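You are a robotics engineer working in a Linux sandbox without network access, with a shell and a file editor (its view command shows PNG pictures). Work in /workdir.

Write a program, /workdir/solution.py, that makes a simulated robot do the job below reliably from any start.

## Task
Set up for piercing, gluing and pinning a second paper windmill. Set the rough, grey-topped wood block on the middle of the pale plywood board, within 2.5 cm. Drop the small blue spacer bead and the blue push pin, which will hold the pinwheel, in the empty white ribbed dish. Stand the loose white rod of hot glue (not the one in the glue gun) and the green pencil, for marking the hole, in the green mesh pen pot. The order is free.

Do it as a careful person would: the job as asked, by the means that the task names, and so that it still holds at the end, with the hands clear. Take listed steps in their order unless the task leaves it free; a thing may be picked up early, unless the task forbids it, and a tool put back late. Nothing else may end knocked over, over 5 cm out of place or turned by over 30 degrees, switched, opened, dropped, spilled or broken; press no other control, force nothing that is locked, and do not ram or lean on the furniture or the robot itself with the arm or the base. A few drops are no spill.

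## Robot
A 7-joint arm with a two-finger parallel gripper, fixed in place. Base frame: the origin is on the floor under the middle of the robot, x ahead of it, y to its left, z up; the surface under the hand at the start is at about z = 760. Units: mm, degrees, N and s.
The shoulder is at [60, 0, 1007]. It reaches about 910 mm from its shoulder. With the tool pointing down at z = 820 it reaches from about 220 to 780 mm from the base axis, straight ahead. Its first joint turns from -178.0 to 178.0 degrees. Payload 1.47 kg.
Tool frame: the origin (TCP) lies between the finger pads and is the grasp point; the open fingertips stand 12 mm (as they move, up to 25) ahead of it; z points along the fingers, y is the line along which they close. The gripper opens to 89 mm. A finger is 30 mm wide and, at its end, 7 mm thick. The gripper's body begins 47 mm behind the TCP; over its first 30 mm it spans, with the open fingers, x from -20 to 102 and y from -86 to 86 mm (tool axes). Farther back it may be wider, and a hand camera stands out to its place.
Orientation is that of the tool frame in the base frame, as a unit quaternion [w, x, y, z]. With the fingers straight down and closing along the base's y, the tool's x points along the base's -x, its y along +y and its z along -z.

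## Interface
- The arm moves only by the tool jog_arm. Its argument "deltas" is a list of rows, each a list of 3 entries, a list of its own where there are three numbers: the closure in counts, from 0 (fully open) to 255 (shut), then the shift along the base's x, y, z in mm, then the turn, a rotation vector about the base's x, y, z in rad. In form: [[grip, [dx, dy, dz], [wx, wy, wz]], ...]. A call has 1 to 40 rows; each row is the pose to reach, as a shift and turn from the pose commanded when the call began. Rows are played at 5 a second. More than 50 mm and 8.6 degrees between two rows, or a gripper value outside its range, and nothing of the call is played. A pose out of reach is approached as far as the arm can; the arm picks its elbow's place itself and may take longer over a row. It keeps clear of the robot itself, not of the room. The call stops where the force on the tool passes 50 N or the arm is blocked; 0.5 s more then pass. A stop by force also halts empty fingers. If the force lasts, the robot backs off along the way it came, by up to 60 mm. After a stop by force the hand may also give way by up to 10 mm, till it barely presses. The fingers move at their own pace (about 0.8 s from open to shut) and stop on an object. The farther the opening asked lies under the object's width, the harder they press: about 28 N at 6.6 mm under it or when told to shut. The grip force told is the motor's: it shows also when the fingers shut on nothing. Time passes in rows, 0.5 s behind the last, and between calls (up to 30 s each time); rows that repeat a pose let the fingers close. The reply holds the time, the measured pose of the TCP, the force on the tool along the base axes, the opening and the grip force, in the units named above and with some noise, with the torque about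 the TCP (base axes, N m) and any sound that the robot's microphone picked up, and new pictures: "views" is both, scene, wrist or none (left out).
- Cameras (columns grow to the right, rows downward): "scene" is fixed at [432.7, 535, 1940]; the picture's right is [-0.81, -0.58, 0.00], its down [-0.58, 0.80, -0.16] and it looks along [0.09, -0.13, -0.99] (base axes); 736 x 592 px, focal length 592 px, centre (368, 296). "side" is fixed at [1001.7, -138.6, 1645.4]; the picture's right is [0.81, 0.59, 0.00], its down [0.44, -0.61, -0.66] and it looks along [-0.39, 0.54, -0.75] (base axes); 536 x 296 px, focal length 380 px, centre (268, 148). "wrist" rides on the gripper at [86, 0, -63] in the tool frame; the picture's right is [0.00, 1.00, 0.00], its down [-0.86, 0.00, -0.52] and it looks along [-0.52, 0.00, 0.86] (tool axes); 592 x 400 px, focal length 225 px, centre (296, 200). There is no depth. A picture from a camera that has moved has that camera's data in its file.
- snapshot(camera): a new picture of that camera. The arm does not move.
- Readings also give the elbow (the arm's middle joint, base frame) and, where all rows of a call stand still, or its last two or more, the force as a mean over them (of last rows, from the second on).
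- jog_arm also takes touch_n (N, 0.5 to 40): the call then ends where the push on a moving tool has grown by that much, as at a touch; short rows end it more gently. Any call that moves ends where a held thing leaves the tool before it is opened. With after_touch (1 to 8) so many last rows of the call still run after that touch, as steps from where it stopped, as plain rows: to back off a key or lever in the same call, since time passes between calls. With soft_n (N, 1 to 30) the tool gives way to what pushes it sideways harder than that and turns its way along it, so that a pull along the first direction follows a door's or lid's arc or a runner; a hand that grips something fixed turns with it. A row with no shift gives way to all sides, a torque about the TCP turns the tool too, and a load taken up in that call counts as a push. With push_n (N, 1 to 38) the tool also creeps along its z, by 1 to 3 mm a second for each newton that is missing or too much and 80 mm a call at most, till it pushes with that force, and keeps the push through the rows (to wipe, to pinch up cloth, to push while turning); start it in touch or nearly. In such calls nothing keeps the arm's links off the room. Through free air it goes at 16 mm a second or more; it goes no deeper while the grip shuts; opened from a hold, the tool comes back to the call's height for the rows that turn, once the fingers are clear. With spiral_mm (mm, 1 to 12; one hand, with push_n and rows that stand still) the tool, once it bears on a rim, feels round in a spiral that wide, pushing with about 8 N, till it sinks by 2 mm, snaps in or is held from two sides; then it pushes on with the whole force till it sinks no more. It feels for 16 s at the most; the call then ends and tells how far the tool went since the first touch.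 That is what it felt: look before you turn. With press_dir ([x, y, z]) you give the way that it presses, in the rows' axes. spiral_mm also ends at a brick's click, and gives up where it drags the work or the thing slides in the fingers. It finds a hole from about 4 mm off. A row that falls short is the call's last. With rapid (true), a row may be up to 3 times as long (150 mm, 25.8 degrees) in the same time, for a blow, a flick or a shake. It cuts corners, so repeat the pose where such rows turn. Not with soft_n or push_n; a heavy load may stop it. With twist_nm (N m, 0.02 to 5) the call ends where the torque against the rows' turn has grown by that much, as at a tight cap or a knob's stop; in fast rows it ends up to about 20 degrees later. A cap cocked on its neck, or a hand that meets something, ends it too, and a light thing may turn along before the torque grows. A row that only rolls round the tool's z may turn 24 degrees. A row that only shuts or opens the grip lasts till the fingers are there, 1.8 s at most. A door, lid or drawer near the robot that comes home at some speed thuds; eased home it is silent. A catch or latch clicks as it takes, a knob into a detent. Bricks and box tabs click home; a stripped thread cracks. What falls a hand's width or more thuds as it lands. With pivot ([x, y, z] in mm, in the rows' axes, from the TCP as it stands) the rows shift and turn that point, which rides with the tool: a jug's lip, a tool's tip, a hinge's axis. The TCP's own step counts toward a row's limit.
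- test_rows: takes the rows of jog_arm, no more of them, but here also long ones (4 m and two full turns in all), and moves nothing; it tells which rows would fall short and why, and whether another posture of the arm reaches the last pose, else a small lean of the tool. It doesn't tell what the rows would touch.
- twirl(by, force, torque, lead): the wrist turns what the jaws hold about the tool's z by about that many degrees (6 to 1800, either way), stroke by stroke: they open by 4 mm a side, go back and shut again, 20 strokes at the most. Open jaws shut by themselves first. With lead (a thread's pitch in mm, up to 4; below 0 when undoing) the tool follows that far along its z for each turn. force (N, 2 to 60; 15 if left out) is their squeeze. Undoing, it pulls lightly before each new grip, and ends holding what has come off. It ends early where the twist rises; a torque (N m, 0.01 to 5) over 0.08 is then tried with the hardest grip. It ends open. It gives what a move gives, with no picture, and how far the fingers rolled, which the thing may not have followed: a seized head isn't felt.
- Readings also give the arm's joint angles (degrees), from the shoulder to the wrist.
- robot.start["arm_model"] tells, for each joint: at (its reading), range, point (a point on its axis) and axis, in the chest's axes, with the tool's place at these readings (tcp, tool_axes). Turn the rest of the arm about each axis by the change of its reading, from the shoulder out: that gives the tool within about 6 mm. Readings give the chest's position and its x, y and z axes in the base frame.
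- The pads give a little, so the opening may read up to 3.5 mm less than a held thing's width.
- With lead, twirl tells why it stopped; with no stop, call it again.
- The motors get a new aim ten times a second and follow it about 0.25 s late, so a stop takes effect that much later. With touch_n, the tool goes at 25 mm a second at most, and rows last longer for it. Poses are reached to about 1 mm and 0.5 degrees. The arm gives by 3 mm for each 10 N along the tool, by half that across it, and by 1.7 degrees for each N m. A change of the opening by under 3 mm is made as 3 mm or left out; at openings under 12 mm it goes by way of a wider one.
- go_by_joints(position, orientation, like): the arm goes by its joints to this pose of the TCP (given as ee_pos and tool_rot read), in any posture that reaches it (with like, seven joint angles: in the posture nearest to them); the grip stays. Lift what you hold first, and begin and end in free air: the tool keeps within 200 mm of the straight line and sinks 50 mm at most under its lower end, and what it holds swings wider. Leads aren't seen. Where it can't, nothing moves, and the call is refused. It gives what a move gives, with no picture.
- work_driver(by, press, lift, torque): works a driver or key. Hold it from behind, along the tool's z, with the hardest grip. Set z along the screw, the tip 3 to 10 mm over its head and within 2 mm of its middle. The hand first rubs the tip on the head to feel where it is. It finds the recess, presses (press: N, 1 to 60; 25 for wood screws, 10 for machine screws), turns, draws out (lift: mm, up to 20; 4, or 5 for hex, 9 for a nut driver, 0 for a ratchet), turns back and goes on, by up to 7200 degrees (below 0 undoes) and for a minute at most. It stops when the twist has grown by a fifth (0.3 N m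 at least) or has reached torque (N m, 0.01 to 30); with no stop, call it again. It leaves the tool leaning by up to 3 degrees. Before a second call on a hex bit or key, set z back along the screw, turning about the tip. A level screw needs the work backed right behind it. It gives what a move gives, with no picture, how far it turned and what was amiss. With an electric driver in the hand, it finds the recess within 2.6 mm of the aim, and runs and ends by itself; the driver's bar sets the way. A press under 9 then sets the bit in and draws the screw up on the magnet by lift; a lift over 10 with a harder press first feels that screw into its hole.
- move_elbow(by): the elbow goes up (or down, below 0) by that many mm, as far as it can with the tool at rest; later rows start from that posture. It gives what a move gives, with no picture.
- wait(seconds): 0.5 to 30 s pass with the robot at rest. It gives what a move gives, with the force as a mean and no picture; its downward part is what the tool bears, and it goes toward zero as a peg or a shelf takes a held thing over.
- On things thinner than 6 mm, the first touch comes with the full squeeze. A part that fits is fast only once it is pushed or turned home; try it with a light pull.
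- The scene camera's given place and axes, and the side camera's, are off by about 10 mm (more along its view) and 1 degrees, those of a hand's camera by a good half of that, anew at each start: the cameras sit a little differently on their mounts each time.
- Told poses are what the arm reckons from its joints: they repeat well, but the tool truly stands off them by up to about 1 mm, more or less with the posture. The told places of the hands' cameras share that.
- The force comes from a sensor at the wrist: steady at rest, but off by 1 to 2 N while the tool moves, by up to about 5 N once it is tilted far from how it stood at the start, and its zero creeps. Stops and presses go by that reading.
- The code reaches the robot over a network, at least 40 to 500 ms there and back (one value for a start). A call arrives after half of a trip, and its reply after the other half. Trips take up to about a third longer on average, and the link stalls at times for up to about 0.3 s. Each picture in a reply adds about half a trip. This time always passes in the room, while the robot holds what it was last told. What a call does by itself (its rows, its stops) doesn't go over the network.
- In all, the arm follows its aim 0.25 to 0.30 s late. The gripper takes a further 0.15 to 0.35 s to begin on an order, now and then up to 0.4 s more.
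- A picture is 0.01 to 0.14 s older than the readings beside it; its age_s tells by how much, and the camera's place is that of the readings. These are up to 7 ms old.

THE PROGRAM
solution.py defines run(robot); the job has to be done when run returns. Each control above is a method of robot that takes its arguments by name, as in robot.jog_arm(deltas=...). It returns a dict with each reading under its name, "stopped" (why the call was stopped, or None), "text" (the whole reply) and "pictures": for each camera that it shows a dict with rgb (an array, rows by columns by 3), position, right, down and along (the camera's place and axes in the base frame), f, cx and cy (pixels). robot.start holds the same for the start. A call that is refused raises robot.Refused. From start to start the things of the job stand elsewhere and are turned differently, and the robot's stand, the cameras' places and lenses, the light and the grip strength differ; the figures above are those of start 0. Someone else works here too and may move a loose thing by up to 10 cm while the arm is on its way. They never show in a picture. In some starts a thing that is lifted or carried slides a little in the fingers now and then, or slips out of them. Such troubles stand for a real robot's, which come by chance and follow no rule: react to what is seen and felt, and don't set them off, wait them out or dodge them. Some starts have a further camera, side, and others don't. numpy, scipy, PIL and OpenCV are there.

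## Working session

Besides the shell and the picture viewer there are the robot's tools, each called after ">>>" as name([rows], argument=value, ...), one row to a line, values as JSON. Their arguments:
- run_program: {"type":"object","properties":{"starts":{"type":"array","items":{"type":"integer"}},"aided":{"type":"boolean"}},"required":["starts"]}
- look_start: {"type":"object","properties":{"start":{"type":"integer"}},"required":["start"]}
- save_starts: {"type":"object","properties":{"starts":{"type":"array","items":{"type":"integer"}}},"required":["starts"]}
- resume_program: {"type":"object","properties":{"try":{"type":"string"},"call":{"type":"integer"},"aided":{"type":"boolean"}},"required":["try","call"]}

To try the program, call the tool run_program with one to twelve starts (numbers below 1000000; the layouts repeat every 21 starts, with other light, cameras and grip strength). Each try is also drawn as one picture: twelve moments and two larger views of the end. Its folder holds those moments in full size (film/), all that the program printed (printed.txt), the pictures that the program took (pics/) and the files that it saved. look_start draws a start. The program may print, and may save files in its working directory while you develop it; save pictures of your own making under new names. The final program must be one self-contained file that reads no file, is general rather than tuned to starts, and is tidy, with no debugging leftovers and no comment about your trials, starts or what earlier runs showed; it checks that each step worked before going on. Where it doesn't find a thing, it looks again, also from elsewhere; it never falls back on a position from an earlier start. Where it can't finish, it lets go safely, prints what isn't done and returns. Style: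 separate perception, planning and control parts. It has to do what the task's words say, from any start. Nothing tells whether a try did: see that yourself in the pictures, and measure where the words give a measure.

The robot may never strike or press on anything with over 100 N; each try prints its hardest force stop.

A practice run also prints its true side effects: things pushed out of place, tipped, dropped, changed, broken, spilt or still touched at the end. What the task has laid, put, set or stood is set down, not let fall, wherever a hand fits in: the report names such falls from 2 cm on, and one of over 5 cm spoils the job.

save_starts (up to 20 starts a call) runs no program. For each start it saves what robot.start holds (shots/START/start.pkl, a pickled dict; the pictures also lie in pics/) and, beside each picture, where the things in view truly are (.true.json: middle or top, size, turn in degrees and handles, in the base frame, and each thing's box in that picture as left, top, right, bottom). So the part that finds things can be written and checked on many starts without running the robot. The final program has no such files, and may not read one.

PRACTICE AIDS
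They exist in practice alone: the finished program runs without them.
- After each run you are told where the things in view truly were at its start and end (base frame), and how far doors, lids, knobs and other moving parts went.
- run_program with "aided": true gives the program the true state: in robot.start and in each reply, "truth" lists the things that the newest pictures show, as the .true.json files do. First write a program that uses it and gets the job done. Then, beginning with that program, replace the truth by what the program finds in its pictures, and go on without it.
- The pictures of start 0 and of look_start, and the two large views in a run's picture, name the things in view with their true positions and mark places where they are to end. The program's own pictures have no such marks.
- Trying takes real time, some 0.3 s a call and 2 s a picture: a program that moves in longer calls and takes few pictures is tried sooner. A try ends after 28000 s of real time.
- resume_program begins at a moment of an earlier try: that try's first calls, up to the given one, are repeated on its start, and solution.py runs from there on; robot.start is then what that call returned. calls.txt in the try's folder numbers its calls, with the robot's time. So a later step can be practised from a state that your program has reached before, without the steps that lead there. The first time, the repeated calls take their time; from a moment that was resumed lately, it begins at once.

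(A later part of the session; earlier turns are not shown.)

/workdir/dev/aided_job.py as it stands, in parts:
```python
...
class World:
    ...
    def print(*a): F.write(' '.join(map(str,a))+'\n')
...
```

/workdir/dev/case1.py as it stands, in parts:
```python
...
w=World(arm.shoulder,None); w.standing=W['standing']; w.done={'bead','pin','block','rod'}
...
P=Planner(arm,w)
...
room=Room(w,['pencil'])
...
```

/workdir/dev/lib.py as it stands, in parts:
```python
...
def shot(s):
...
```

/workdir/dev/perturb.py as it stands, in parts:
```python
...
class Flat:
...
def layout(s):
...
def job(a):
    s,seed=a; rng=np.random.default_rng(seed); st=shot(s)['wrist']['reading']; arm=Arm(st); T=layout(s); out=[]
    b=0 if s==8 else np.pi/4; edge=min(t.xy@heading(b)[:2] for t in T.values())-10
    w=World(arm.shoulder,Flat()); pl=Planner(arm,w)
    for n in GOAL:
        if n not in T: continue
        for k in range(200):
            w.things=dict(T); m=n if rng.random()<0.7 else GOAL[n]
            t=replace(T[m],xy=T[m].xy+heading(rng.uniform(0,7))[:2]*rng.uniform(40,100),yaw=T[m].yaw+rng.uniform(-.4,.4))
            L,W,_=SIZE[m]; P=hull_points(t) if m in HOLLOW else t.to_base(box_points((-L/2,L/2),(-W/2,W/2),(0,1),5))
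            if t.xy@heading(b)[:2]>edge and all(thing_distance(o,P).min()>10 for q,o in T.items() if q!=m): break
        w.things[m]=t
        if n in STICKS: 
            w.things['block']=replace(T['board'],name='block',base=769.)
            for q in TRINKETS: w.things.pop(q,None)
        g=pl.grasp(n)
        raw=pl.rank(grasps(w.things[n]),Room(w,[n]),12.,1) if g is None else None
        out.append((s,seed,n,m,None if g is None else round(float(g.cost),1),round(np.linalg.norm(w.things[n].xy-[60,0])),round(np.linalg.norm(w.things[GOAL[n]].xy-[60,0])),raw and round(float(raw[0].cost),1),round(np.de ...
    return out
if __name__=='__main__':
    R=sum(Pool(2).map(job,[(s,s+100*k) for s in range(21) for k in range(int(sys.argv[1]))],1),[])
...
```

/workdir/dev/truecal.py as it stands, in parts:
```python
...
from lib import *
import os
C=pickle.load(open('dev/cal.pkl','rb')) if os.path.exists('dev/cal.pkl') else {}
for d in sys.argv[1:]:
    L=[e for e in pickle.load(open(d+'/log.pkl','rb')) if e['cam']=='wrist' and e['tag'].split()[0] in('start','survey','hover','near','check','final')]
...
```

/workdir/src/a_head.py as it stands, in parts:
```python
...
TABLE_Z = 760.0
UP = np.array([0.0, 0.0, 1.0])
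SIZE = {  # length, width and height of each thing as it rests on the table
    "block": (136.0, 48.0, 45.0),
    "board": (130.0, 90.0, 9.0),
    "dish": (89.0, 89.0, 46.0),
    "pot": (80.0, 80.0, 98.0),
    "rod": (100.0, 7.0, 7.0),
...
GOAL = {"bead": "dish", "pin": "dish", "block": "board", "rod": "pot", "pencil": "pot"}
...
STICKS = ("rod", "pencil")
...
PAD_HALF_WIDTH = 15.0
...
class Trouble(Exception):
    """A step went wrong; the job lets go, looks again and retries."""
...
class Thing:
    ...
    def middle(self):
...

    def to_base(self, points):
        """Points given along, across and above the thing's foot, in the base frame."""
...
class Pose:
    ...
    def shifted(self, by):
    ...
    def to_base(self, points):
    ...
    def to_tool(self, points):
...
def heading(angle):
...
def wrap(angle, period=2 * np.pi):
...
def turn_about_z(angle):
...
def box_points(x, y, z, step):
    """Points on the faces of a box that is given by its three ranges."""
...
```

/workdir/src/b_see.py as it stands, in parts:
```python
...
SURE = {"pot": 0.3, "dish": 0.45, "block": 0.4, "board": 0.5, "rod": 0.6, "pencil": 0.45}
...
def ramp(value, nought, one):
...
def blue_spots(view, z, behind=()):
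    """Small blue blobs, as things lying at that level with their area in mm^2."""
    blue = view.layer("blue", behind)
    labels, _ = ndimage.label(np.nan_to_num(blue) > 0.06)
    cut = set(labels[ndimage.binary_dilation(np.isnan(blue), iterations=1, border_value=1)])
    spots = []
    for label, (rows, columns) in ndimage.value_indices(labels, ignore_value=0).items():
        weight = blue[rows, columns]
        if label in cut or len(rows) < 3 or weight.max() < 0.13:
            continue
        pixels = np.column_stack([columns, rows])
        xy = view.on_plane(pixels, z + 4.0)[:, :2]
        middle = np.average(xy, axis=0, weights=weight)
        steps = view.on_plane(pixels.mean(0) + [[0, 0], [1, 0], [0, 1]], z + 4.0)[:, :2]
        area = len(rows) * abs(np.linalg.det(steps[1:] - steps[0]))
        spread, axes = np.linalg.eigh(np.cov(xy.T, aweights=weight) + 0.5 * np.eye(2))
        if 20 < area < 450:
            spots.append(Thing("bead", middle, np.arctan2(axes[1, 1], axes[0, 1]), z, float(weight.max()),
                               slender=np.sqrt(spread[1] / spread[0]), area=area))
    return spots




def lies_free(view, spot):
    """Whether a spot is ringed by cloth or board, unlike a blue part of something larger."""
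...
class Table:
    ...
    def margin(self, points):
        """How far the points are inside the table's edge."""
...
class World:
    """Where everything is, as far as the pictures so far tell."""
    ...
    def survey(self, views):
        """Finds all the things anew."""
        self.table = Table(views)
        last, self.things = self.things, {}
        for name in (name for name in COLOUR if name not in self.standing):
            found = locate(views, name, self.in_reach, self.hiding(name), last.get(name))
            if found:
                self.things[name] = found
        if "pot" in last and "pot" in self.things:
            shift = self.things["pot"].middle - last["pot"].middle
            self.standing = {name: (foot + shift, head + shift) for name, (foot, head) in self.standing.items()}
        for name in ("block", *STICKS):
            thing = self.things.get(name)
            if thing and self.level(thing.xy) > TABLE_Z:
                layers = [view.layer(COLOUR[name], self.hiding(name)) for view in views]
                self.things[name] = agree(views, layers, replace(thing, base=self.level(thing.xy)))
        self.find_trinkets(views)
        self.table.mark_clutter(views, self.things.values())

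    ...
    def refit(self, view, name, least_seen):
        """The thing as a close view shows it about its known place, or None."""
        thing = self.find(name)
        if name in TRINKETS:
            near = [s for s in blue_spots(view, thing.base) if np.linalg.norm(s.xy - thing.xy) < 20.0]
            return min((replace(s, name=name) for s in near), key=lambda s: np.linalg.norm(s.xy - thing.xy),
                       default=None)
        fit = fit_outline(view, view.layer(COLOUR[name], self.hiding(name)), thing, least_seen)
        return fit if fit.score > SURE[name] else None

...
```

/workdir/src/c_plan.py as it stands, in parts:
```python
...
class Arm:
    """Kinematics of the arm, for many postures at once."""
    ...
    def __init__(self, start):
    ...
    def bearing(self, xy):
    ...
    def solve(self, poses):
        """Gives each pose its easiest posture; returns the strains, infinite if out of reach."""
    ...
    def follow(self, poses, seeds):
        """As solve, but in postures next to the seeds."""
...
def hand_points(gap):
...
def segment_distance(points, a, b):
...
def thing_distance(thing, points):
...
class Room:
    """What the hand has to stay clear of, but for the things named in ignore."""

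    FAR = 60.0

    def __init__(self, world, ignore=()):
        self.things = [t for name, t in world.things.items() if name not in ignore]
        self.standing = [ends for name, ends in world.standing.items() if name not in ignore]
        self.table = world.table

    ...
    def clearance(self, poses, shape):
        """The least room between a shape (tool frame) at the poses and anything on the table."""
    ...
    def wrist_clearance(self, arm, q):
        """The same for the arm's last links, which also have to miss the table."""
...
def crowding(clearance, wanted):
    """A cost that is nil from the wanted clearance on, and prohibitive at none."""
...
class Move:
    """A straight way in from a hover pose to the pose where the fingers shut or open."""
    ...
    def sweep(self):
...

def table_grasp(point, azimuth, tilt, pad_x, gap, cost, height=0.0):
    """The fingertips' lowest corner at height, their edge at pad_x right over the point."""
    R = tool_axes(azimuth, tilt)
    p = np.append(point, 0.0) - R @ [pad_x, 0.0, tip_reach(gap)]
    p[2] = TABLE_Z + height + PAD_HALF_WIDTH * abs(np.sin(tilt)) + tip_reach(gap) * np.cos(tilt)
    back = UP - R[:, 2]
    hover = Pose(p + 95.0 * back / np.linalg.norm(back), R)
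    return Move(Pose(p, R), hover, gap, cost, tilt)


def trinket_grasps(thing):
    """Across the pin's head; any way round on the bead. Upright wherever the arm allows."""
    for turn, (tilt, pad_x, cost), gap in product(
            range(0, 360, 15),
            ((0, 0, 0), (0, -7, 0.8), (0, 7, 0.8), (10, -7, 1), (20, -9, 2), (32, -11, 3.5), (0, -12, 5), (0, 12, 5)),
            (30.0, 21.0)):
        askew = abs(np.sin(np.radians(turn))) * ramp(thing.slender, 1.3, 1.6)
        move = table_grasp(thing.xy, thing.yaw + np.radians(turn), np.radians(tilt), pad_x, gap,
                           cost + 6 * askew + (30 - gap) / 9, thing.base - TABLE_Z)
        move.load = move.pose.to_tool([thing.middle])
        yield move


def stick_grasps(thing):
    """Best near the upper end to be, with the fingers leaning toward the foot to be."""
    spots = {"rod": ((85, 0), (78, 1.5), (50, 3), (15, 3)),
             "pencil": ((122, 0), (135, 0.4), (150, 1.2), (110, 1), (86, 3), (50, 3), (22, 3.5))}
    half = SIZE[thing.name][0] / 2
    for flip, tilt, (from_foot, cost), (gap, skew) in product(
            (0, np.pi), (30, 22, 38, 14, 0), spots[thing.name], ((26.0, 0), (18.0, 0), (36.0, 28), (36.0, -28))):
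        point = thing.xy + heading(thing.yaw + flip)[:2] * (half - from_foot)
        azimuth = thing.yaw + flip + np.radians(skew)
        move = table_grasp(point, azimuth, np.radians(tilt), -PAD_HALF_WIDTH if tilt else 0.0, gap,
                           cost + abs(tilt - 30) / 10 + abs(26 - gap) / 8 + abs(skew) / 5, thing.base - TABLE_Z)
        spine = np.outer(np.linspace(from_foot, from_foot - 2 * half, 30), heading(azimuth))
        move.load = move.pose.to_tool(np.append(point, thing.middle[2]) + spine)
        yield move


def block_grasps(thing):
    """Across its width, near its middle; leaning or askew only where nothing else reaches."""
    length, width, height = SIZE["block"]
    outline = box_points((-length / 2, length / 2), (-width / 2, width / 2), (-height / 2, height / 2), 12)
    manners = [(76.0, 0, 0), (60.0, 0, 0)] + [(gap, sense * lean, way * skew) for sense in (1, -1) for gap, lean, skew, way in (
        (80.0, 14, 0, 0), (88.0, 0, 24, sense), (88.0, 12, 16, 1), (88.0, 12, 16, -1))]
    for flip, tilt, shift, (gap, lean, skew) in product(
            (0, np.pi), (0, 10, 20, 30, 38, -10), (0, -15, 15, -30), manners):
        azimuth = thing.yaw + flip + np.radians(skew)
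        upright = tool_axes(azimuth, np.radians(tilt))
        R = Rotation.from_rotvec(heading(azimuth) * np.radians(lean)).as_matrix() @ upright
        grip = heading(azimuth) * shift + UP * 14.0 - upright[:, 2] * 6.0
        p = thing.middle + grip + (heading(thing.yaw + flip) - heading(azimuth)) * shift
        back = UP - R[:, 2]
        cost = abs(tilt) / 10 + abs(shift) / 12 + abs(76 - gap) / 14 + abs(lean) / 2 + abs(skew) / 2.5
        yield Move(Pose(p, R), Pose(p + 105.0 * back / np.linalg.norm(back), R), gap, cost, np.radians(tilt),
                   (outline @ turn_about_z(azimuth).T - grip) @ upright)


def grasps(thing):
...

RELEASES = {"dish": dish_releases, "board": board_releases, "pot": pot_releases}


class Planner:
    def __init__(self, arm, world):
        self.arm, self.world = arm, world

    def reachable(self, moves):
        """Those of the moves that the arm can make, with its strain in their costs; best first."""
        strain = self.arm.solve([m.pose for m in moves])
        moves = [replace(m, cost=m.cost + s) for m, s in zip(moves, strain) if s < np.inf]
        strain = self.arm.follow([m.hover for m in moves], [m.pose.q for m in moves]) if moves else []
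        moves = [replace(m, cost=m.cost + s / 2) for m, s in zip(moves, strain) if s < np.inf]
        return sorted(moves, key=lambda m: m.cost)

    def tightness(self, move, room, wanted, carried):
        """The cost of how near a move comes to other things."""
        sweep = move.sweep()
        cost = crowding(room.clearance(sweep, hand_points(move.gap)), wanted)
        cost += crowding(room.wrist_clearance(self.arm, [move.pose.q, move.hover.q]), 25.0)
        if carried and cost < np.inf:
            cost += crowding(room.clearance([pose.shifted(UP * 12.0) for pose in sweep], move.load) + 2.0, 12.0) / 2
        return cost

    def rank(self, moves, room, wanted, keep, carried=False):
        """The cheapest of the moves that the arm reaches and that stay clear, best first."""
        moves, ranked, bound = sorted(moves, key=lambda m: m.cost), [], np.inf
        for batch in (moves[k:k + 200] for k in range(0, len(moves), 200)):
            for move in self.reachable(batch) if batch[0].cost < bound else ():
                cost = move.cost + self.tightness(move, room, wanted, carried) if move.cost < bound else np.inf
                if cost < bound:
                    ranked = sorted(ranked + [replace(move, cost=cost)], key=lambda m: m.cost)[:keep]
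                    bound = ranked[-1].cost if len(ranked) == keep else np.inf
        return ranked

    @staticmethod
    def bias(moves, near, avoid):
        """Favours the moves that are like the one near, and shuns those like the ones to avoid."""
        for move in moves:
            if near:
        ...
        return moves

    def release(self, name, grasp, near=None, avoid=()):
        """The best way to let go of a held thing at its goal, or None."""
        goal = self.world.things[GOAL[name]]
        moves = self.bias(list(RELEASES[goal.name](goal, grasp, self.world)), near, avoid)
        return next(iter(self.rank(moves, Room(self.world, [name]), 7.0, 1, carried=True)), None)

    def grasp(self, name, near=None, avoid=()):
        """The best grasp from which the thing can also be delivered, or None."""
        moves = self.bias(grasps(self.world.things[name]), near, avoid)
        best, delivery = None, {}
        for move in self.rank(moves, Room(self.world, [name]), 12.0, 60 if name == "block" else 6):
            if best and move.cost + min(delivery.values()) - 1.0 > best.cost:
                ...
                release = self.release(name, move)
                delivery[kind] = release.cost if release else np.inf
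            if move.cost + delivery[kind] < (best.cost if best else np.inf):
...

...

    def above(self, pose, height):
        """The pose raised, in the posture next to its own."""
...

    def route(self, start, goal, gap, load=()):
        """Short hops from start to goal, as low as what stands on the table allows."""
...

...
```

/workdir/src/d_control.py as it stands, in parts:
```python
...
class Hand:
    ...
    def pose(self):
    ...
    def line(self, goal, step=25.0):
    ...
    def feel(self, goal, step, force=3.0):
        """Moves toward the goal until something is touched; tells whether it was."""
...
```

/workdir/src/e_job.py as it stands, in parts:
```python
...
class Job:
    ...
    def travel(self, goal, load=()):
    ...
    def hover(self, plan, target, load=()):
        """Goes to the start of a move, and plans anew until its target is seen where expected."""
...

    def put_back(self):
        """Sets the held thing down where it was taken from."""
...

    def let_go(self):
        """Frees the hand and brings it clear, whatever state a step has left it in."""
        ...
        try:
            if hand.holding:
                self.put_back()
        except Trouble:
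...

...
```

View /workdir/view/a.png

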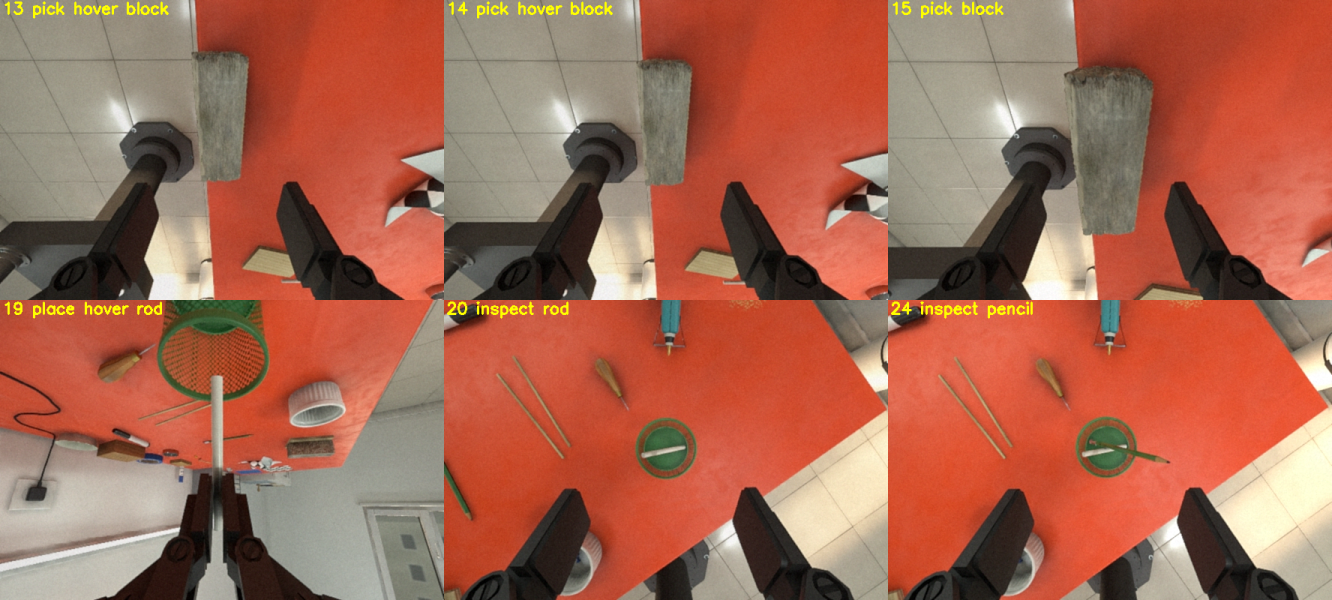

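```bash
cd /workdir; cat >> dev/case1.py <<'E'
print('----')
for m in r:
    c=room.clearance(m.sweep(),hand_points(m.gap))
    if c>0: print(np.round(m.pose.p),'az',round(np.degrees(np.arctan2(m.pose.R[1,0],m.pose.R[0,0]))),round(np.degrees(m.tilt)),m.gap,round(m.cost,1),round(c,1),round(room.wrist_clearance(arm,[m.pose.q,m.hover.q]),1), P.release('pencil',m) is not None)
print('which')
for m in r[::6]:
    pts=np.vstack([p.to_base(hand_points(m.gap)) for p in m.sweep()])
    print(np.round(m.pose.p),'az',round(np.degrees(np.arctan2(m.pose.R[1,0],m.pose.R[0,0]))),round(np.degrees(m.tilt)),{t.name:round(thing_distance(t,pts).min(),1) for t in room.things},[round(segment_distance(pts,*s).min()-4,1) for s in room.standing])
print(w.standing)
E
python3 dev/case1.py | sed -n '/----/,$p'
```

```text
----
[753. 232. 789.] az 88 22 26.0 4.9 17.4 52.4 False
[752. 208. 788.] az 88 14 26.0 5.3 9.8 53.1 False
[753. 232. 789.] az 88 22 18.0 5.9 17.4 52.4 False
[752. 208. 788.] az 88 14 18.0 6.3 9.8 53.2 False
[753. 236. 788.] az 88 14 26.0 6.5 35.5 60.0 False
[751. 163. 785.] az 88 0 26.0 7.2 0.8 48.7 False
[751. 163. 785.] az -92 0 26.0 7.3 0.5 48.7 False
[753. 236. 788.] az 88 14 18.0 7.5 35.5 60.0 False
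[752. 198. 789.] az -64 30 36.0 7.8 42.4 60.0 True
[751. 163. 785.] az 88 0 18.0 8.2 0.8 48.8 False
[751. 163. 785.] az -92 0 18.0 8.3 0.5 48.8 False
[752. 186. 789.] az -64 30 36.0 8.5 33.2 60.0 True
[754. 195. 788.] az -64 22 36.0 8.7 23.6 60.0 True
[751. 202. 788.] az -64 38 36.0 8.8 60.0 60.0 True
[753. 211. 789.] az -64 30 36.0 9.1 53.5 60.0 True
[754. 183. 788.] az -64 22 36.0 9.3 14.6 60.0 True
[750. 190. 788.] az -64 38 36.0 9.4 51.7 60.0 True
[756. 191. 787.] az -64 14 36.0 9.9 6.7 60.0 True
[755. 208. 788.] az -64 22 36.0 10.0 35.2 60.0 True
[751. 215. 788.] az -64 38 36.0 10.2 54.1 60.0 True
[752. 200. 789.] az 60 30 36.0 10.3 11.1 32.4 False
[751. 162. 789.] az -64 30 36.0 10.3 20.8 60.0 False
[750. 126. 789.] az -64 30 36.0 10.3 4.8 60.0 False
[753. 228. 789.] az 60 30 36.0 10.8 33.9 49.2 False
[754. 203. 788.] az 60 22 36.0 11.0 21.1 45.0 False
[752. 123. 788.] az -64 22 36.0 11.1 3.2 57.2 False
[753. 159. 788.] az -64 22 36.0 11.1 7.1 60.0 False
[750. 166. 788.] az -64 38 36.0 11.2 36.4 60.0 True
[749. 130. 788.] az -64 38 36.0 11.2 16.8 60.0 False
[750. 196. 788.] az 60 38 36.0 11.2 5.5 21.2 False
[755. 231. 788.] az 60 22 36.0 11.5 46.8 60.0 False
[756. 207. 787.] az 60 14 36.0 11.7 33.2 58.5 False
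[751. 224. 788.] az 60 38 36.0 11.7 23.1 35.9 False
[754. 119. 787.] az -64 14 36.0 11.8 8.6 43.5 False
[755. 155. 787.] az -64 14 36.0 11.9 0.5 60.0 False
[757. 235. 787.] az 60 14 36.0 12.2 52.3 60.0 False
[751. 163. 784.] az 60 0 36.0 13.9 7.2 48.3 False
[751. 163. 784.] az -120 0 36.0 14.2 7.2 48.2 False
which
[750. 128. 789.] az 88 30 {'pot': np.float64(-1.5), 'dish': np.float64(197.1), 'block': np.float64(205.7)} [np.float64(7.7)]
[750. 119. 789.] az 88 22 {'pot': np.float64(-1.5), 'dish': np.float64(199.3), 'block': np.float64(199.9)} [np.float64(13.6)]
[750. 132. 789.] az 88 22 {'pot': np.float64(-1.5), 'dish': np.float64(192.0), 'block': np.float64(191.2)} [np.float64(22.1)]
[749.  96. 789.] az 88 38 {'pot': np.float64(-1.5), 'dish': np.float64(220.0), 'block': np.float64(242.0)} [np.float64(-2.6)]
[750. 108. 788.] az 88 14 {'pot': np.float64(-1.5), 'dish': np.float64(202.6), 'block': np.float64(196.5)} [np.float64(14.2)]
[752. 200. 789.] az 88 30 {'pot': np.float64(-1.4), 'dish': np.float64(164.4), 'block': np.float64(161.5)} [np.float64(40.3)]
[750. 108. 788.] az 88 14 {'pot': np.float64(-1.5), 'dish': np.float64(202.6), 'block': np.float64(196.6)} [np.float64(14.2)]
[752. 199. 789.] az 88 30 {'pot': np.float64(-1.4), 'dish': np.float64(164.4), 'block': np.float64(161.6)} [np.float64(40.3)]
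[753. 232. 789.] az 88 22 {'pot': np.float64(17.4), 'dish': np.float64(155.8), 'block': np.float64(132.2)} [np.float64(78.5)]
[752. 195. 789.] az 88 38 {'pot': np.float64(-1.5), 'dish': np.float64(167.3), 'block': np.float64(171.4)} [np.float64(26.6)]
[751. 172. 788.] az 88 14 {'pot': np.float64(-1.0), 'dish': np.float64(170.6), 'block': np.float64(155.5)} [np.float64(37.9)]
[751. 163. 785.] az 88 0 {'pot': np.float64(0.8), 'dish': np.float64(169.8), 'block': np.float64(145.0)} [np.float64(49.6)]
[750. 115. 789.] az 60 30 {'pot': np.float64(-1.5), 'dish': np.float64(190.1), 'block': np.float64(220.1)} [np.float64(10.7)]
[751. 163. 785.] az -92 0 {'pot': np.float64(0.5), 'dish': np.float64(169.8), 'block': np.float64(160.0)} [np.float64(31.4)]
[754. 195. 788.] az -64 22 {'pot': np.float64(23.6), 'dish': np.float64(146.6), 'block': np.float64(100.5)} [np.float64(85.8)]
[752. 103. 788.] az 60 22 {'pot': np.float64(-4.2), 'dish': np.float64(197.4), 'block': np.float64(228.0)} [np.float64(4.0)]
[754. 107. 787.] az 60 14 {'pot': np.float64(-4.1), 'dish': np.float64(196.9), 'block': np.float64(222.4)} [np.float64(11.9)]
[751. 164. 789.] az 60 30 {'pot': np.float64(-1.4), 'dish': np.float64(166.4), 'block': np.float64(176.4)} [np.float64(44.1)]
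[750. 114. 784.] az 116 0 {'pot': np.float64(-0.6), 'dish': np.float64(160.8), 'block': np.float64(163.6)} [np.float64(10.5)]
[753. 159. 788.] az -64 22 {'pot': np.float64(7.1), 'dish': np.float64(149.2), 'block': np.float64(123.8)} [np.float64(56.3)]
[750. 139. 784.] az 60 0 {'pot': np.float64(-1.5), 'dish': np.float64(177.8), 'block': np.float64(186.5)} [np.float64(47.4)]
[755. 171. 787.] az 60 14 {'pot': np.float64(-0.2), 'dish': np.float64(168.4), 'block': np.float64(167.3)} [np.float64(60.5)]
[753.  91. 787.] az -64 14 {'pot': np.float64(-1.5), 'dish': np.float64(174.9), 'block': np.float64(191.7)} [np.float64(-2.9)]
[751. 163. 784.] az -64 0 {'pot': np.float64(-1.5), 'dish': np.float64(164.6), 'block': np.float64(149.1)} [np.float64(22.5)]
{'rod': (array([783.1606991 ,  63.54702774, 766.        ]), array([804.89366136,  29.77426906, 857.5809976 ]))}
```

```bash
cd /workdir; python3 - <<'E'
import re
p='src/c_plan.py'; s=open(p).read()
a=s.index('    def rank(self, moves'); b=s.index('    @staticmethod\n    def bias')
s=s[:a]+'''    def ranked(self, moves, room, wanted, carried=False):
        """Yields the moves that the arm reaches and that stay clear, cheapest first."""
        clear, reached, untried = [], [], by_cost(moves)
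        while clear or reached or untried:
            cheapest = min((queue for queue in (clear, reached, untried) if queue), key=lambda queue: queue[0].cost)
            if cheapest is untried:
                reached, untried = by_cost(reached + self.reachable(untried[:200])), untried[200:]
            elif cheapest is reached:
                move = reached.pop(0)
                cost = move.cost + self.tightness(move, room, wanted, carried)
                clear = by_cost(clear + [replace(move, cost=cost)])
            else:
                yield clear.pop(0)

'''+s[b:]
s=s.replace('''        """Those of the moves that the arm can make, with its strain in their costs; best first."""
        strain = self.arm.solve([m.pose for m in moves])
        moves = [replace(m, cost=m.cost + s) for m, s in zip(moves, strain) if s < np.inf]
        strain = self.arm.follow([m.hover for m in moves], [m.pose.q for m in moves]) if moves else []
        moves = [replace(m, cost=m.cost + s / 2) for m, s in zip(moves, strain) if s < np.inf]
        return sorted(moves, key=lambda m: m.cost)
''','''        """Those of the moves that the arm can make, with its strain in their costs."""
        strain = self.arm.solve([m.pose for m in moves])
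        moves = by_cost(replace(m, cost=m.cost + s) for m, s in zip(moves, strain))
        strain = self.arm.follow([m.hover for m in moves], [m.pose.q for m in moves]) if moves else []
        return by_cost(replace(m, cost=m.cost + s / 2) for m, s in zip(moves, strain))
''')
s=s.replace('''def table_grasp(point''','''def by_cost(moves):
    """The possible ones among the moves, cheapest first."""
    return sorted((move for move in moves if move.cost < np.inf), key=lambda move: move.cost)


def table_grasp(point''')
s=s.replace("return next(iter(self.rank(moves, Room(self.world, [name]), 7.0, 1, carried=True)), None)","return next(self.ranked(moves, Room(self.world, name), 7.0, carried=True), None)")
s=s.replace('''for move in self.rank(moves, Room(self.world, [name]), 12.0, 60 if name == "block" else 6):''','''for move in self.ranked(moves, Room(self.world, name), 12.0):''')
s=s.replace('''    """What the hand has to stay clear of, but for the things named in ignore."""''','''    """What the hand has to stay clear of: all but the thing that it handles."""''')
s=s.replace('''    def __init__(self, world, ignore=()):
        self.things = [t for name, t in world.things.items() if name not in ignore]
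        self.standing = [ends for name, ends in world.standing.items() if name not in ignore]''','''    def __init__(self, world, handled=None):
        self.things = [thing for name, thing in world.things.items() if name != handled]
        self.standing = [ends for name, ends in world.standing.items() if name != handled]''')
s=s.replace('''    spots = {"rod": ((85, 0), (78, 1.5), (50, 3), (15, 3)),
             "pencil": ((122, 0), (135, 0.4), (150, 1.2), (110, 1), (86, 3), (50, 3), (22, 3.5))}''','''    spots = {"rod": ((85, 0), (78, 1.5), (92, 2), (66, 4)),  # distance from the foot, cost
             "pencil": ((122, 0), (135, 0.4), (150, 1.2), (110, 1), (95, 2.5))}''')
open(p,'w').write(s)
E
cat > dev/drop.py <<'E'
# how often the planner finds no way for a thing dropped somewhere on its way to its goal
from lib import *
from multiprocessing import Pool
from perturb import Flat, layout
def job(a):
    s,seed=a; rng=np.random.default_rng(seed); st=shot(s)['wrist']['reading']; arm=Arm(st); T=layout(s); out=[]
    b=0 if s==8 else np.pi/4; edge=min(t.xy@heading(b)[:2] for t in T.values())-10
    w=World(arm.shoulder,Flat()); pl=Planner(arm,w)
    for n in GOAL:
        if n not in T: continue
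        w.things=dict(T); w.standing={}
        for q in list(GOAL)[:list(GOAL).index(n)]: w.things.pop(q,None)
        if n in STICKS: w.things['block']=replace(T['board'],name='block',base=769.)
        if n=='pencil':
            h=heading(rng.uniform(0,7)); f=np.append(T['pot'].xy,766.); w.standing={'rod':(f-h*5,f+h*33+UP*92)}
        for k in range(500):
            u=rng.uniform(0,1)**.7
            t=replace(T[n],xy=T[n].xy*(1-u)+u*T[GOAL[n]].xy+rng.normal(0,25,2),yaw=rng.uniform(-3.2,3.2))
            L,W,_=SIZE[n]; P=t.to_base(box_points((-L/2,L/2),(-W/2,W/2),(0,1),5))
            if t.xy@heading(b)[:2]>edge and all(thing_distance(o,P).min()>0 for q,o in w.things.items() if q!=n): break
        w.things[n]=t
        t0=time.time(); g=pl.grasp(n); t0=time.time()-t0
        raw=next(pl.ranked(grasps(t),Room(w,n),12.),None) if g is None else None
        near=min((round(float(thing_distance(o,P).min())),q) for q,o in w.things.items() if q!=n)
        out.append((s,seed,n,near,None if g is None else round(float(g.cost),1),round(np.linalg.norm(t.xy-[60,0])),raw and round(float(raw.cost),1),round(np.degrees(wrap(t.yaw-arm.bearing(t.xy),np.pi))),round(t0,1)))
    return out
if __name__=='__main__':
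    R=sum(Pool(2).map(job,[(s,s+100*k) for s in range(21) for k in range(int(sys.argv[1]))],1),[])
    for n in GOAL:
        r=[x for x in R if x[2]==n]; c=[x[4] for x in r if x[4] is not None]
        print(n,len(r),np.percentile(c,[50,90,100]),'tmax',max(x[-1] for x in r),'none:',[x for x in r if x[4] is None])
E
cd dev; sed -i 's/raw=pl.rank(grasps(w.things\[n\]),Room(w,\[n\]),12.,1) if/raw=next(pl.ranked(grasps(w.things[n]),Room(w,n),12.),None) if/; s/raw\[0\].cost/raw.cost/' perturb.py; export OMP_NUM_THREADS=1 OPENBLAS_NUM_THREADS=1; time python3 drop.py 8
```

```text
bead 112 [0.55 3.79 8.5 ] tmax 1.4 none: []
pin 88 [0.45 3.6  7.9 ] tmax 1.2 none: []
block 168 [0.5  2.53 8.8 ] tmax 0.7 none: []
rod 168 [ 5.4  12.64 23.1 ] tmax 7.3 none: [(2, 2, 'rod', (12, 'dish'), None, 633, None, 24, 0.2), (2, 102, 'rod', (18, 'pot'), None, 686, None, 28, 0.2), (2, 202, 'rod', (17, 'dish'), None, 636, 4.2, -27, 2.1), (2, 702, 'rod', (8, 'pot'), None, 703, None, 38, 0.2), (4, 4, 'rod', (19, 'dish'), None, 659, 15.5, -4, 0.9), (4, 104, 'rod', (14, 'dish'), None, 665, None, 79, 0.3), (4, 604, 'rod', (1, 'pot'), None, 636, None, 63, 0.3), (4, 704, 'rod', (4, 'pot'), None, 631, 16.9, -33, 0.3), (5, 605, 'rod', (33, 'pot'), None, 681, 4.6, 33, 1.3), (7, 207, 'rod', (13, 'pot'), None, 751, None, -5, 0.2), (9, 9, 'rod', (13, 'dish'), None, 738, 4.0, 57, 1.8), (9, 109, 'rod', (8, 'dish'), None, 702, None, 45, 0.4), (9, 309, 'rod', (3, 'pot'), None, 694, None, -18, 0.3), (14, 514, 'rod', (1, 'dish'), None, 532, 6.5, -62, 1.4), (20, 520, 'rod', (3, 'pencil'), None, 583, None, -63, 0.4)]
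pencil 168 [ 2.4  7.2 18.5] tmax 4.9 none: [(3, 3, 'pencil', (20, 'dish'), None, 545, None, -18, 0.4), (5, 305, 'pencil', (10, 'pot'), None, 715, 12.4, 29, 1.4)]
real	6m31.461s
user	12m48.548s
sys	0m0.525s
```

```bash
cd /workdir; grep -H -E "PRINT [a-z]|MOVED" runs/00[6-9]*/dbg.txt runs/01*/dbg.txt | cut -c1-150 | grep -v "Done" | head -70; grep -h inhand runs/00[89]*/dbg.txt runs/011*/dbg.txt | awk '{print $3,$4,$5,$6}' | tr -d '[],' | awk '{d=sqrt($2*$2+$3*$3+$4*$4); if(d>6) print}'
```

```text
runs/006_start5/dbg.txt:   MOVED pencil [728.0, 120.0, 965.0] [537.0, 193.0, 1038.0] at final 92.7
runs/006_start5/dbg.txt:   MOVED pencil [537.0, 193.0, 1038.0] [254.0, 477.0, 1038.0] at final 96.4
runs/007_start16/dbg.txt:   MOVED rod [762.0, 59.0, 810.0] [758.0, 48.0, 803.0] at check pencil 228.8
runs/007_start2/dbg.txt:   MOVED rod [762.0, 64.0, 803.0] [758.0, 64.0, 803.0] at check pencil 199.5
runs/007_start5/dbg.txt:   MOVED rod [724.0, 133.0, 811.0] [713.0, 137.0, 804.0] at check pencil 194.8
runs/007_start6/dbg.txt:   MOVED block [135.0, 552.0, 782.0] [115.0, 622.0, 782.0] at near block 87.1
runs/007_start6/dbg.txt:   MOVED block [115.0, 622.0, 782.0] [110.0, 638.0, 782.0] at lost block 92.7
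runs/007_start8/dbg.txt:   MOVED block [413.0, 531.0, 782.0] [473.0, 540.0, 782.0] at near block 93.6
runs/007_start8/dbg.txt:   MOVED block [473.0, 540.0, 818.0] [488.0, 491.0, 782.0] at lost block 118.5
runs/007_start9/dbg.txt:   MOVED rod [682.0, 346.0, 810.0] [678.0, 335.0, 804.0] at check pencil 186.1
runs/008_start1/dbg.txt: 235.6 PRINT pencil: it slipped out of the fingers
runs/008_start1/dbg.txt: 244.1   MOVED pencil [644.0, 195.0, 764.0] [667.0, 181.0, 764.0] tilt 68
runs/008_start1/dbg.txt: 290.4 PRINT pencil: the pot is not where it was
runs/008_start1/dbg.txt: 309.3   MOVED rod [735.0, 115.0, 812.0] [739.0, 119.0, 812.0] tilt 19
runs/008_start1/dbg.txt: 309.3   MOVED pot [735.0, 99.0, 809.0] [733.0, 103.0, 809.0] tilt 0
runs/008_start1/dbg.txt: 309.3   MOVED pencil [718.0, 128.0, 965.0] [730.0, 122.0, 836.0] tilt 78
runs/008_start1/dbg.txt: 393.6 PRINT board: the board was not found
runs/008_start1/dbg.txt: 438.4 PRINT board: the board was not found
runs/008_start10/dbg.txt: 250.9   MOVED rod [748.0, 53.0, 812.0] [754.0, 50.0, 812.0] tilt 20
runs/008_start12/dbg.txt: 202.0 PRINT pencil: the pot is not where it was
runs/008_start12/dbg.txt: 219.0   MOVED rod [638.0, 48.0, 812.0] [642.0, 49.0, 812.0] tilt 21
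runs/008_start12/dbg.txt: 219.0   MOVED pencil [619.0, 46.0, 966.0] [633.0, 48.0, 835.0] tilt 61
runs/008_start12/dbg.txt: 297.3 PRINT board: the board was not found
runs/008_start12/dbg.txt: 339.9 PRINT board: the board was not found
runs/008_start4/dbg.txt: 461.1   MOVED rod [724.0, 83.0, 812.0] [728.0, 84.0, 812.0] tilt 21
runs/008_start7/dbg.txt: 202.9   MOVED pencil [404.0, 308.0, 764.0] [462.0, 292.0, 764.0] tilt 0
runs/008_start7/dbg.txt: 202.9 PRINT pencil: the pencil is not where it was
runs/008_start7/dbg.txt: 256.9 PRINT pencil: the pot is not where it was
runs/008_start7/dbg.txt: 274.2   MOVED rod [648.0, 361.0, 812.0] [638.0, 371.0, 803.0] tilt 42
runs/008_start7/dbg.txt: 274.2   MOVED pencil [641.0, 347.0, 957.0] [651.0, 359.0, 836.0] tilt 58
runs/008_start7/dbg.txt: 341.2 PRINT board: the board was not found
runs/008_start7/dbg.txt: 374.3 PRINT board: the board was not found
runs/009_start17/dbg.txt: 201.8   MOVED pencil [588.0, 393.0, 764.0] [580.0, 304.0, 764.0] tilt 0
runs/009_start17/dbg.txt: 201.8 PRINT pencil: the pencil is not where it was
runs/009_start17/dbg.txt: 281.1   MOVED rod [726.0, 27.0, 812.0] [718.0, 27.0, 811.0] tilt 23
runs/009_start17/dbg.txt: 282.9 PRINT board: the board was not found
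runs/009_start18/dbg.txt: 287.0   MOVED rod [704.0, 124.0, 811.0] [707.0, 137.0, 803.0] tilt 42
runs/009_start19/dbg.txt: 109.3   MOVED block [254.0, 491.0, 782.0] [314.0, 451.0, 782.0] tilt 0
runs/009_start19/dbg.txt: 109.3 PRINT block: the block is not where it was
runs/009_start19/dbg.txt: 151.8 PRINT block: it slipped out of the fingers
runs/009_start19/dbg.txt: 163.0   MOVED block [314.0, 451.0, 782.0] [430.0, 413.0, 782.0] tilt 0
runs/009_start19/dbg.txt: 286.6 PRINT pencil: it slipped out of the fingers
runs/009_start19/dbg.txt: 295.1   MOVED pencil [720.0, 298.0, 764.0] [732.0, 250.0, 764.0] tilt 36
runs/009_start19/dbg.txt: 362.5   MOVED rod [798.0, 46.0, 812.0] [791.0, 43.0, 812.0] tilt 22
runs/009_start19/dbg.txt: 366.0 PRINT board: the board was not found
runs/009_start20/dbg.txt: 234.3   MOVED rod [692.0, 165.0, 811.0] [701.0, 157.0, 807.0] tilt 36
runs/009_start22/dbg.txt: 273.5   MOVED rod [735.0, 115.0, 812.0] [739.0, 115.0, 812.0] tilt 19
runs/011_start19/dbg.txt: 110.3   MOVED block [254.0, 491.0, 782.0] [337.0, 494.0, 782.0] tilt 0
runs/011_start19/dbg.txt: 110.3 PRINT block: the block is not where it was
runs/011_start19/dbg.txt: 151.4 PRINT block: it slipped out of the fingers
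runs/011_start19/dbg.txt: 162.6   MOVED block [337.0, 494.0, 782.0] [363.0, 491.0, 782.0] tilt 0
runs/011_start19/dbg.txt: 285.8 PRINT pencil: it slipped out of the fingers
runs/011_start19/dbg.txt: 294.7   MOVED pencil [720.0, 298.0, 764.0] [695.0, 281.0, 764.0] tilt 36
runs/011_start19/dbg.txt: 331.9 PRINT pencil: it slipped out of the fingers
runs/011_start19/dbg.txt: 340.6   MOVED pencil [695.0, 281.0, 764.0] [755.0, 169.0, 764.0] tilt 36
runs/011_start19/dbg.txt: 346.3 PRINT pencil: no way to get at the pencil
runs/011_start19/dbg.txt: 359.2 PRINT pencil: no way to get at the pencil
runs/011_start19/dbg.txt: 372.2 PRINT pencil: no way to get at the pencil
runs/011_start19/dbg.txt: 384.9 PRINT pencil: no way to get at the pencil
runs/011_start19/dbg.txt: 393.8 PRINT board: the board was not found
runs/011_start8/dbg.txt: 172.8   MOVED pot [576.0, -355.0, 809.0] [573.0, -358.0, 809.0] tilt 0
pencil 5.8 -0.1 3.0
pencil 5.6 0.4 2.9
bead -6.5 -0.6 0.2
```

```bash
cd /workdir; python3 - <<'E'
p='src/c_plan.py'; s=open(p).read()
a=s.index('def stick_grasps'); b=s.index('def block_grasps')
s=s[:a]+'''def stick_grasps(thing):
    """Best near the upper end to be, with the fingers leaning toward the foot to be.

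    Fingers that come askew turn the stick their way as they close."""
    spots = {"rod": ((85, 0), (78, 1.5), (92, 2), (66, 4), (40, 5), (12, 5)),  # way from the foot, cost
             "pencil": ((122, 0), (135, 0.4), (150, 1.2), (110, 1), (95, 2.5), (55, 5), (22, 5))}
    manners = ((26.0, 0), (18.0, 0), (36.0, 28), (36.0, -28), (46.0, 48), (46.0, -48))  # opening, skew
    half = SIZE[thing.name][0] / 2
    for flip, tilt, (from_foot, cost), (gap, skew) in product(
            (0, np.pi), (30, 22, 38, 14, 45, 0), spots[thing.name], manners):
        point = thing.xy + heading(thing.yaw + flip)[:2] * (half - from_foot)
        azimuth = thing.yaw + flip + np.radians(skew)
        cost += abs(tilt - 30) / 10 + abs(26 - gap) / 8 + (skew / 12) ** 2
        move = table_grasp(thing, point, azimuth, np.radians(tilt), -PAD_HALF_WIDTH if tilt else 0.0, gap, cost)
        spine = np.outer(np.linspace(from_foot, from_foot - 2 * half, 30), heading(azimuth))
        move.load = move.pose.to_tool(np.append(point, thing.middle[2]) + spine)
        yield move


'''+s[b:]
s=s.replace('''def table_grasp(point, azimuth, tilt, pad_x, gap, cost, height=0.0):
    """The fingertips' lowest corner at height, their edge at pad_x right over the point."""''','''def table_grasp(thing, point, azimuth, tilt, pad_x, gap, cost):
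    """The fingertips' lowest corner level with the thing's foot, their edge at pad_x over the point."""''')
s=s.replace("p[2] = TABLE_Z + height + PAD_HALF_WIDTH","p[2] = thing.base + PAD_HALF_WIDTH")
s=s.replace('''        move = table_grasp(thing.xy, thing.yaw + np.radians(turn), np.radians(tilt), pad_x, gap,
                           cost + 6 * askew + (30 - gap) / 9, thing.base - TABLE_Z)''','''        cost += 6 * askew + (30 - gap) / 9
        move = table_grasp(thing, thing.xy, thing.yaw + np.radians(turn), np.radians(tilt), pad_x, gap, cost)''')
s=s.replace('''        if carried and cost < np.inf:
            cost += crowding(room.clearance([pose.shifted(UP * 12.0) for pose in sweep], move.load) + 2.0, 12.0) / 2
        return cost''','''        if cost < np.inf and carried:
            cost += crowding(room.clearance([pose.shifted(UP * 12.0) for pose in sweep], move.load) + 2.0, 12.0) / 2
        elif cost < np.inf:
            cost += crowding(room.clearance([move.pose.shifted(UP * 12.0)], move.load) + 2.0, 5.0)
        return cost''')
open(p,'w').write(s)
E
cd dev; python3 - <<'E'
s=open('drop.py').read()
s=s.replace("        t0=time.time(); g=","        if ONLY and (s,seed,n) not in ONLY: continue\n        t0=time.time(); g=").replace("def job(a):","import os\nONLY=eval(os.environ.get('ONLY','[]'))\ndef job(a):")
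s=s.replace("c=[x[4] for x in r if x[4] is not None]","c=[x[4] for x in r if x[4] is not None]\n        if ONLY: print(*r,sep='\\n'); continue")
open('drop.py','w').write(s)
E
export OMP_NUM_THREADS=1 OPENBLAS_NUM_THREADS=1; echo "[(2,2,'rod'),(2,102,'rod'),(2,202,'rod'),(2,702,'rod'),(4,4,'rod'),(4,104,'rod'),(4,604,'rod'),(4,704,'rod'),(5,605,'rod'),(7,207,'rod'),(9,9,'rod'),(9,109,'rod'),(9,309,'rod'),(14,514,'rod'),(20,520,'rod'),(3,3,'pencil'),(5,305,'pencil')]" > hard.txt; time ONLY=$(cat hard.txt) python3 drop.py 8
```

```text
(2, 2, 'rod', (12, 'dish'), None, 633, None, 24, 0.9)
(2, 102, 'rod', (18, 'pot'), None, 686, None, 28, 0.8)
(2, 202, 'rod', (17, 'dish'), 31.7, 636, None, -27, 4.1)
(2, 702, 'rod', (8, 'pot'), None, 703, None, 38, 0.7)
(4, 4, 'rod', (19, 'dish'), None, 659, 15.3, -4, 1.7)
(4, 104, 'rod', (14, 'dish'), None, 665, 9.6, 79, 0.9)
(4, 604, 'rod', (1, 'pot'), 36.1, 636, None, 63, 1.9)
(4, 704, 'rod', (4, 'pot'), None, 631, 13.1, -33, 1.5)
(5, 605, 'rod', (33, 'pot'), 30.7, 681, None, 33, 4.0)
(7, 207, 'rod', (13, 'pot'), None, 751, 19.9, -5, 0.9)
(9, 9, 'rod', (13, 'dish'), None, 738, 4.0, 57, 2.8)
(9, 109, 'rod', (8, 'dish'), None, 702, 7.3, 45, 1.0)
(9, 309, 'rod', (3, 'pot'), 31.8, 694, None, -18, 1.2)
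(14, 514, 'rod', (1, 'dish'), None, 532, 6.8, -62, 2.5)
(20, 520, 'rod', (3, 'pencil'), 36.1, 583, None, -63, 2.6)
(3, 3, 'pencil', (20, 'dish'), None, 545, None, -18, 1.4)
(5, 305, 'pencil', (10, 'pot'), None, 715, 6.2, 29, 2.9)
real	0m21.349s
user	0m40.129s
sys	0m0.600s
```

```bash
cd /workdir; python3 - <<'E'
p='src/c_plan.py'; s=open(p).read()
s=s.replace('''RELEASES = {''','''def table_releases(grasp, world):
    """Back on the table, where the thing has room all round and is easy to take again."""
    room = Room(world)
    for turn, way, distance in product((0, 45, -45, 90, -90), range(0, 360, 45), (10, 70, 130)):
        pose = Pose(grasp.pose.p + heading(np.radians(way)) * distance, turn_about_z(np.radians(turn)) @ grasp.pose.R)
        if world.table.margin(pose.to_base(grasp.load)).min() > 20.0:
            cost = distance / 100 + abs(turn) / 90 + crowding(room.clearance([pose], grasp.load), Room.FAR)
            cost += 3 * ramp(np.linalg.norm(pose.p[:2] - world.shoulder[:2]), 600, 750)
            yield Move(pose, pose.shifted(UP * 35.0), grasp.gap, cost, grasp.tilt, grasp.load)


RELEASES = {''')
s=s.replace('''class Planner:
    def __init__''','''class Planner:
    REGRASP = 20.0  # the cost of having to lay a thing down and take it anew

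    def __init__''')
s=s.replace('''    def grasp(self, name, near=None, avoid=()):
        """The best grasp from which the thing can also be delivered, or None."""''','''    def lay_down(self, grasp):
        """The best way to be rid of a held thing short of its goal."""
        move = next(self.ranked(table_releases(grasp, self.world), Room(self.world), 12.0), None)
        if move is None:
            raise Trouble("no free place on the table")
        return move

    def grasp(self, name, near=None, avoid=()):
        """The best grasp, counting how well the thing can be delivered from it; or None."""''')
s=s.replace("delivery[kind] = release.cost if release else np.inf","delivery[kind] = release.cost if release else self.REGRASP")
a=s.index('    def above(self'); b=s.index('    def route(self')
s=s[:a]+s[b:]
open(p,'w').write(s)

p='src/e_job.py'; s=open(p).read()
a=s.index('    def put_back'); b=s.index('    def let_go')
s=s[:a]+'''    def lay_down(self):
        """Sets the held thing on the table near where it was taken from."""
        hand, move = self.hand, self.planner.lay_down(self.grasp)
        hand.line(hand.aim.shifted(UP * 20.0), 10.0)
        self.travel(move.hover, move.load)
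        if not hand.feel(move.pose.shifted(UP * 8.0), 4.0):
            hand.feel(move.pose.shifted(-UP * 12.0), 1.0)

'''+s[b:]
s=s.replace("self.put_back()","self.lay_down()")
open(p,'w').write(s)

p='src/b_see.py'; s=open(p).read()
s=s.replace('''        if "pot" in last and "pot" in self.things:''','''        block, board = self.things.get("block"), last.get("board")
        if block and board and np.linalg.norm(block.xy - board.xy) < 40.0:
            self.things.setdefault("board", board)  # little of it shows under the block
        if "pot" in last and "pot" in self.things:''')
s=s.replace("return fit if fit.score > SURE[name] else None","return fit if fit.score > 0.75 * SURE[name] else None")
s=s.replace("    return spots\n\n\n\n\n","    return spots\n\n\n")
open(p,'w').write(s)
E
cd dev; export OMP_NUM_THREADS=1 OPENBLAS_NUM_THREADS=1; python3 - <<'E'
s=open('drop.py').read()
s=s.replace("        near=min(","        if ONLY and g and g.cost>20:\n            keep=w.things.pop(n); d=pl.lay_down(g); P2=d.pose.to_base(g.load); w.things[n]=replace(t,xy=P2[:,:2].mean(0),yaw=np.arctan2(*(P2[0]-P2[-1])[1::-1])); g2=pl.grasp(n); print(s,seed,n,'->',round(d.cost,1),round(g2.cost,1)); w.things[n]=keep\n        near=min(")
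s=s.replace("w=World(arm.shoulder,Flat()); pl","F=Flat(); F.margin=lambda p:p[:,:2]@heading(b)[:2]-edge+30; w=World(arm.shoulder,F); pl")
open('drop.py','w').write(s)
E
time ONLY=$(cat hard.txt) python3 drop.py 8
```

```text
4 104 rod -> 2.4 3.8
4 604 rod -> 3.0 3.9
5 605 rod -> 2.2 3.6
9 9 rod -> 1.6 3.8
9 309 rod -> 2.5 3.8
20 520 rod -> 2.6 6.0
2 202 rod -> 2.5 4.4
4 4 rod -> 3.8 3.9
4 704 rod -> 2.1 3.9
5 305 pencil -> 3.2 3.0
7 207 rod -> 3.5 3.8
9 109 rod -> 1.7 3.8
14 514 rod -> 1.2 12.1



(2, 2, 'rod', (12, 'dish'), None, 633, None, 24, 0.7)
(2, 102, 'rod', (18, 'pot'), None, 686, None, 28, 0.6)
(2, 202, 'rod', (17, 'dish'), 24.2, 636, None, -27, 0.9)
(2, 702, 'rod', (8, 'pot'), None, 703, None, 38, 0.7)
(4, 4, 'rod', (19, 'dish'), 35.3, 659, None, -4, 1.3)
(4, 104, 'rod', (14, 'dish'), 29.6, 665, None, 79, 0.6)
(4, 604, 'rod', (1, 'pot'), 36.1, 636, None, 63, 1.8)
(4, 704, 'rod', (4, 'pot'), 33.1, 631, None, -33, 0.9)
(5, 605, 'rod', (33, 'pot'), 24.6, 681, None, 33, 1.4)
(7, 207, 'rod', (13, 'pot'), 39.9, 751, None, -5, 0.7)
(9, 9, 'rod', (13, 'dish'), 24.0, 738, None, 57, 0.5)
(9, 109, 'rod', (8, 'dish'), 27.3, 702, None, 45, 0.4)
(9, 309, 'rod', (3, 'pot'), 31.8, 694, None, -18, 1.0)
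(14, 514, 'rod', (1, 'dish'), 26.8, 532, None, -62, 0.4)
(20, 520, 'rod', (3, 'pencil'), 37.5, 583, None, -63, 0.9)
(3, 3, 'pencil', (20, 'dish'), None, 545, None, -18, 1.3)
(5, 305, 'pencil', (10, 'pot'), 26.2, 715, None, 29, 0.7)
real	0m36.348s
user	1m7.834s
sys	0m0.517s
```

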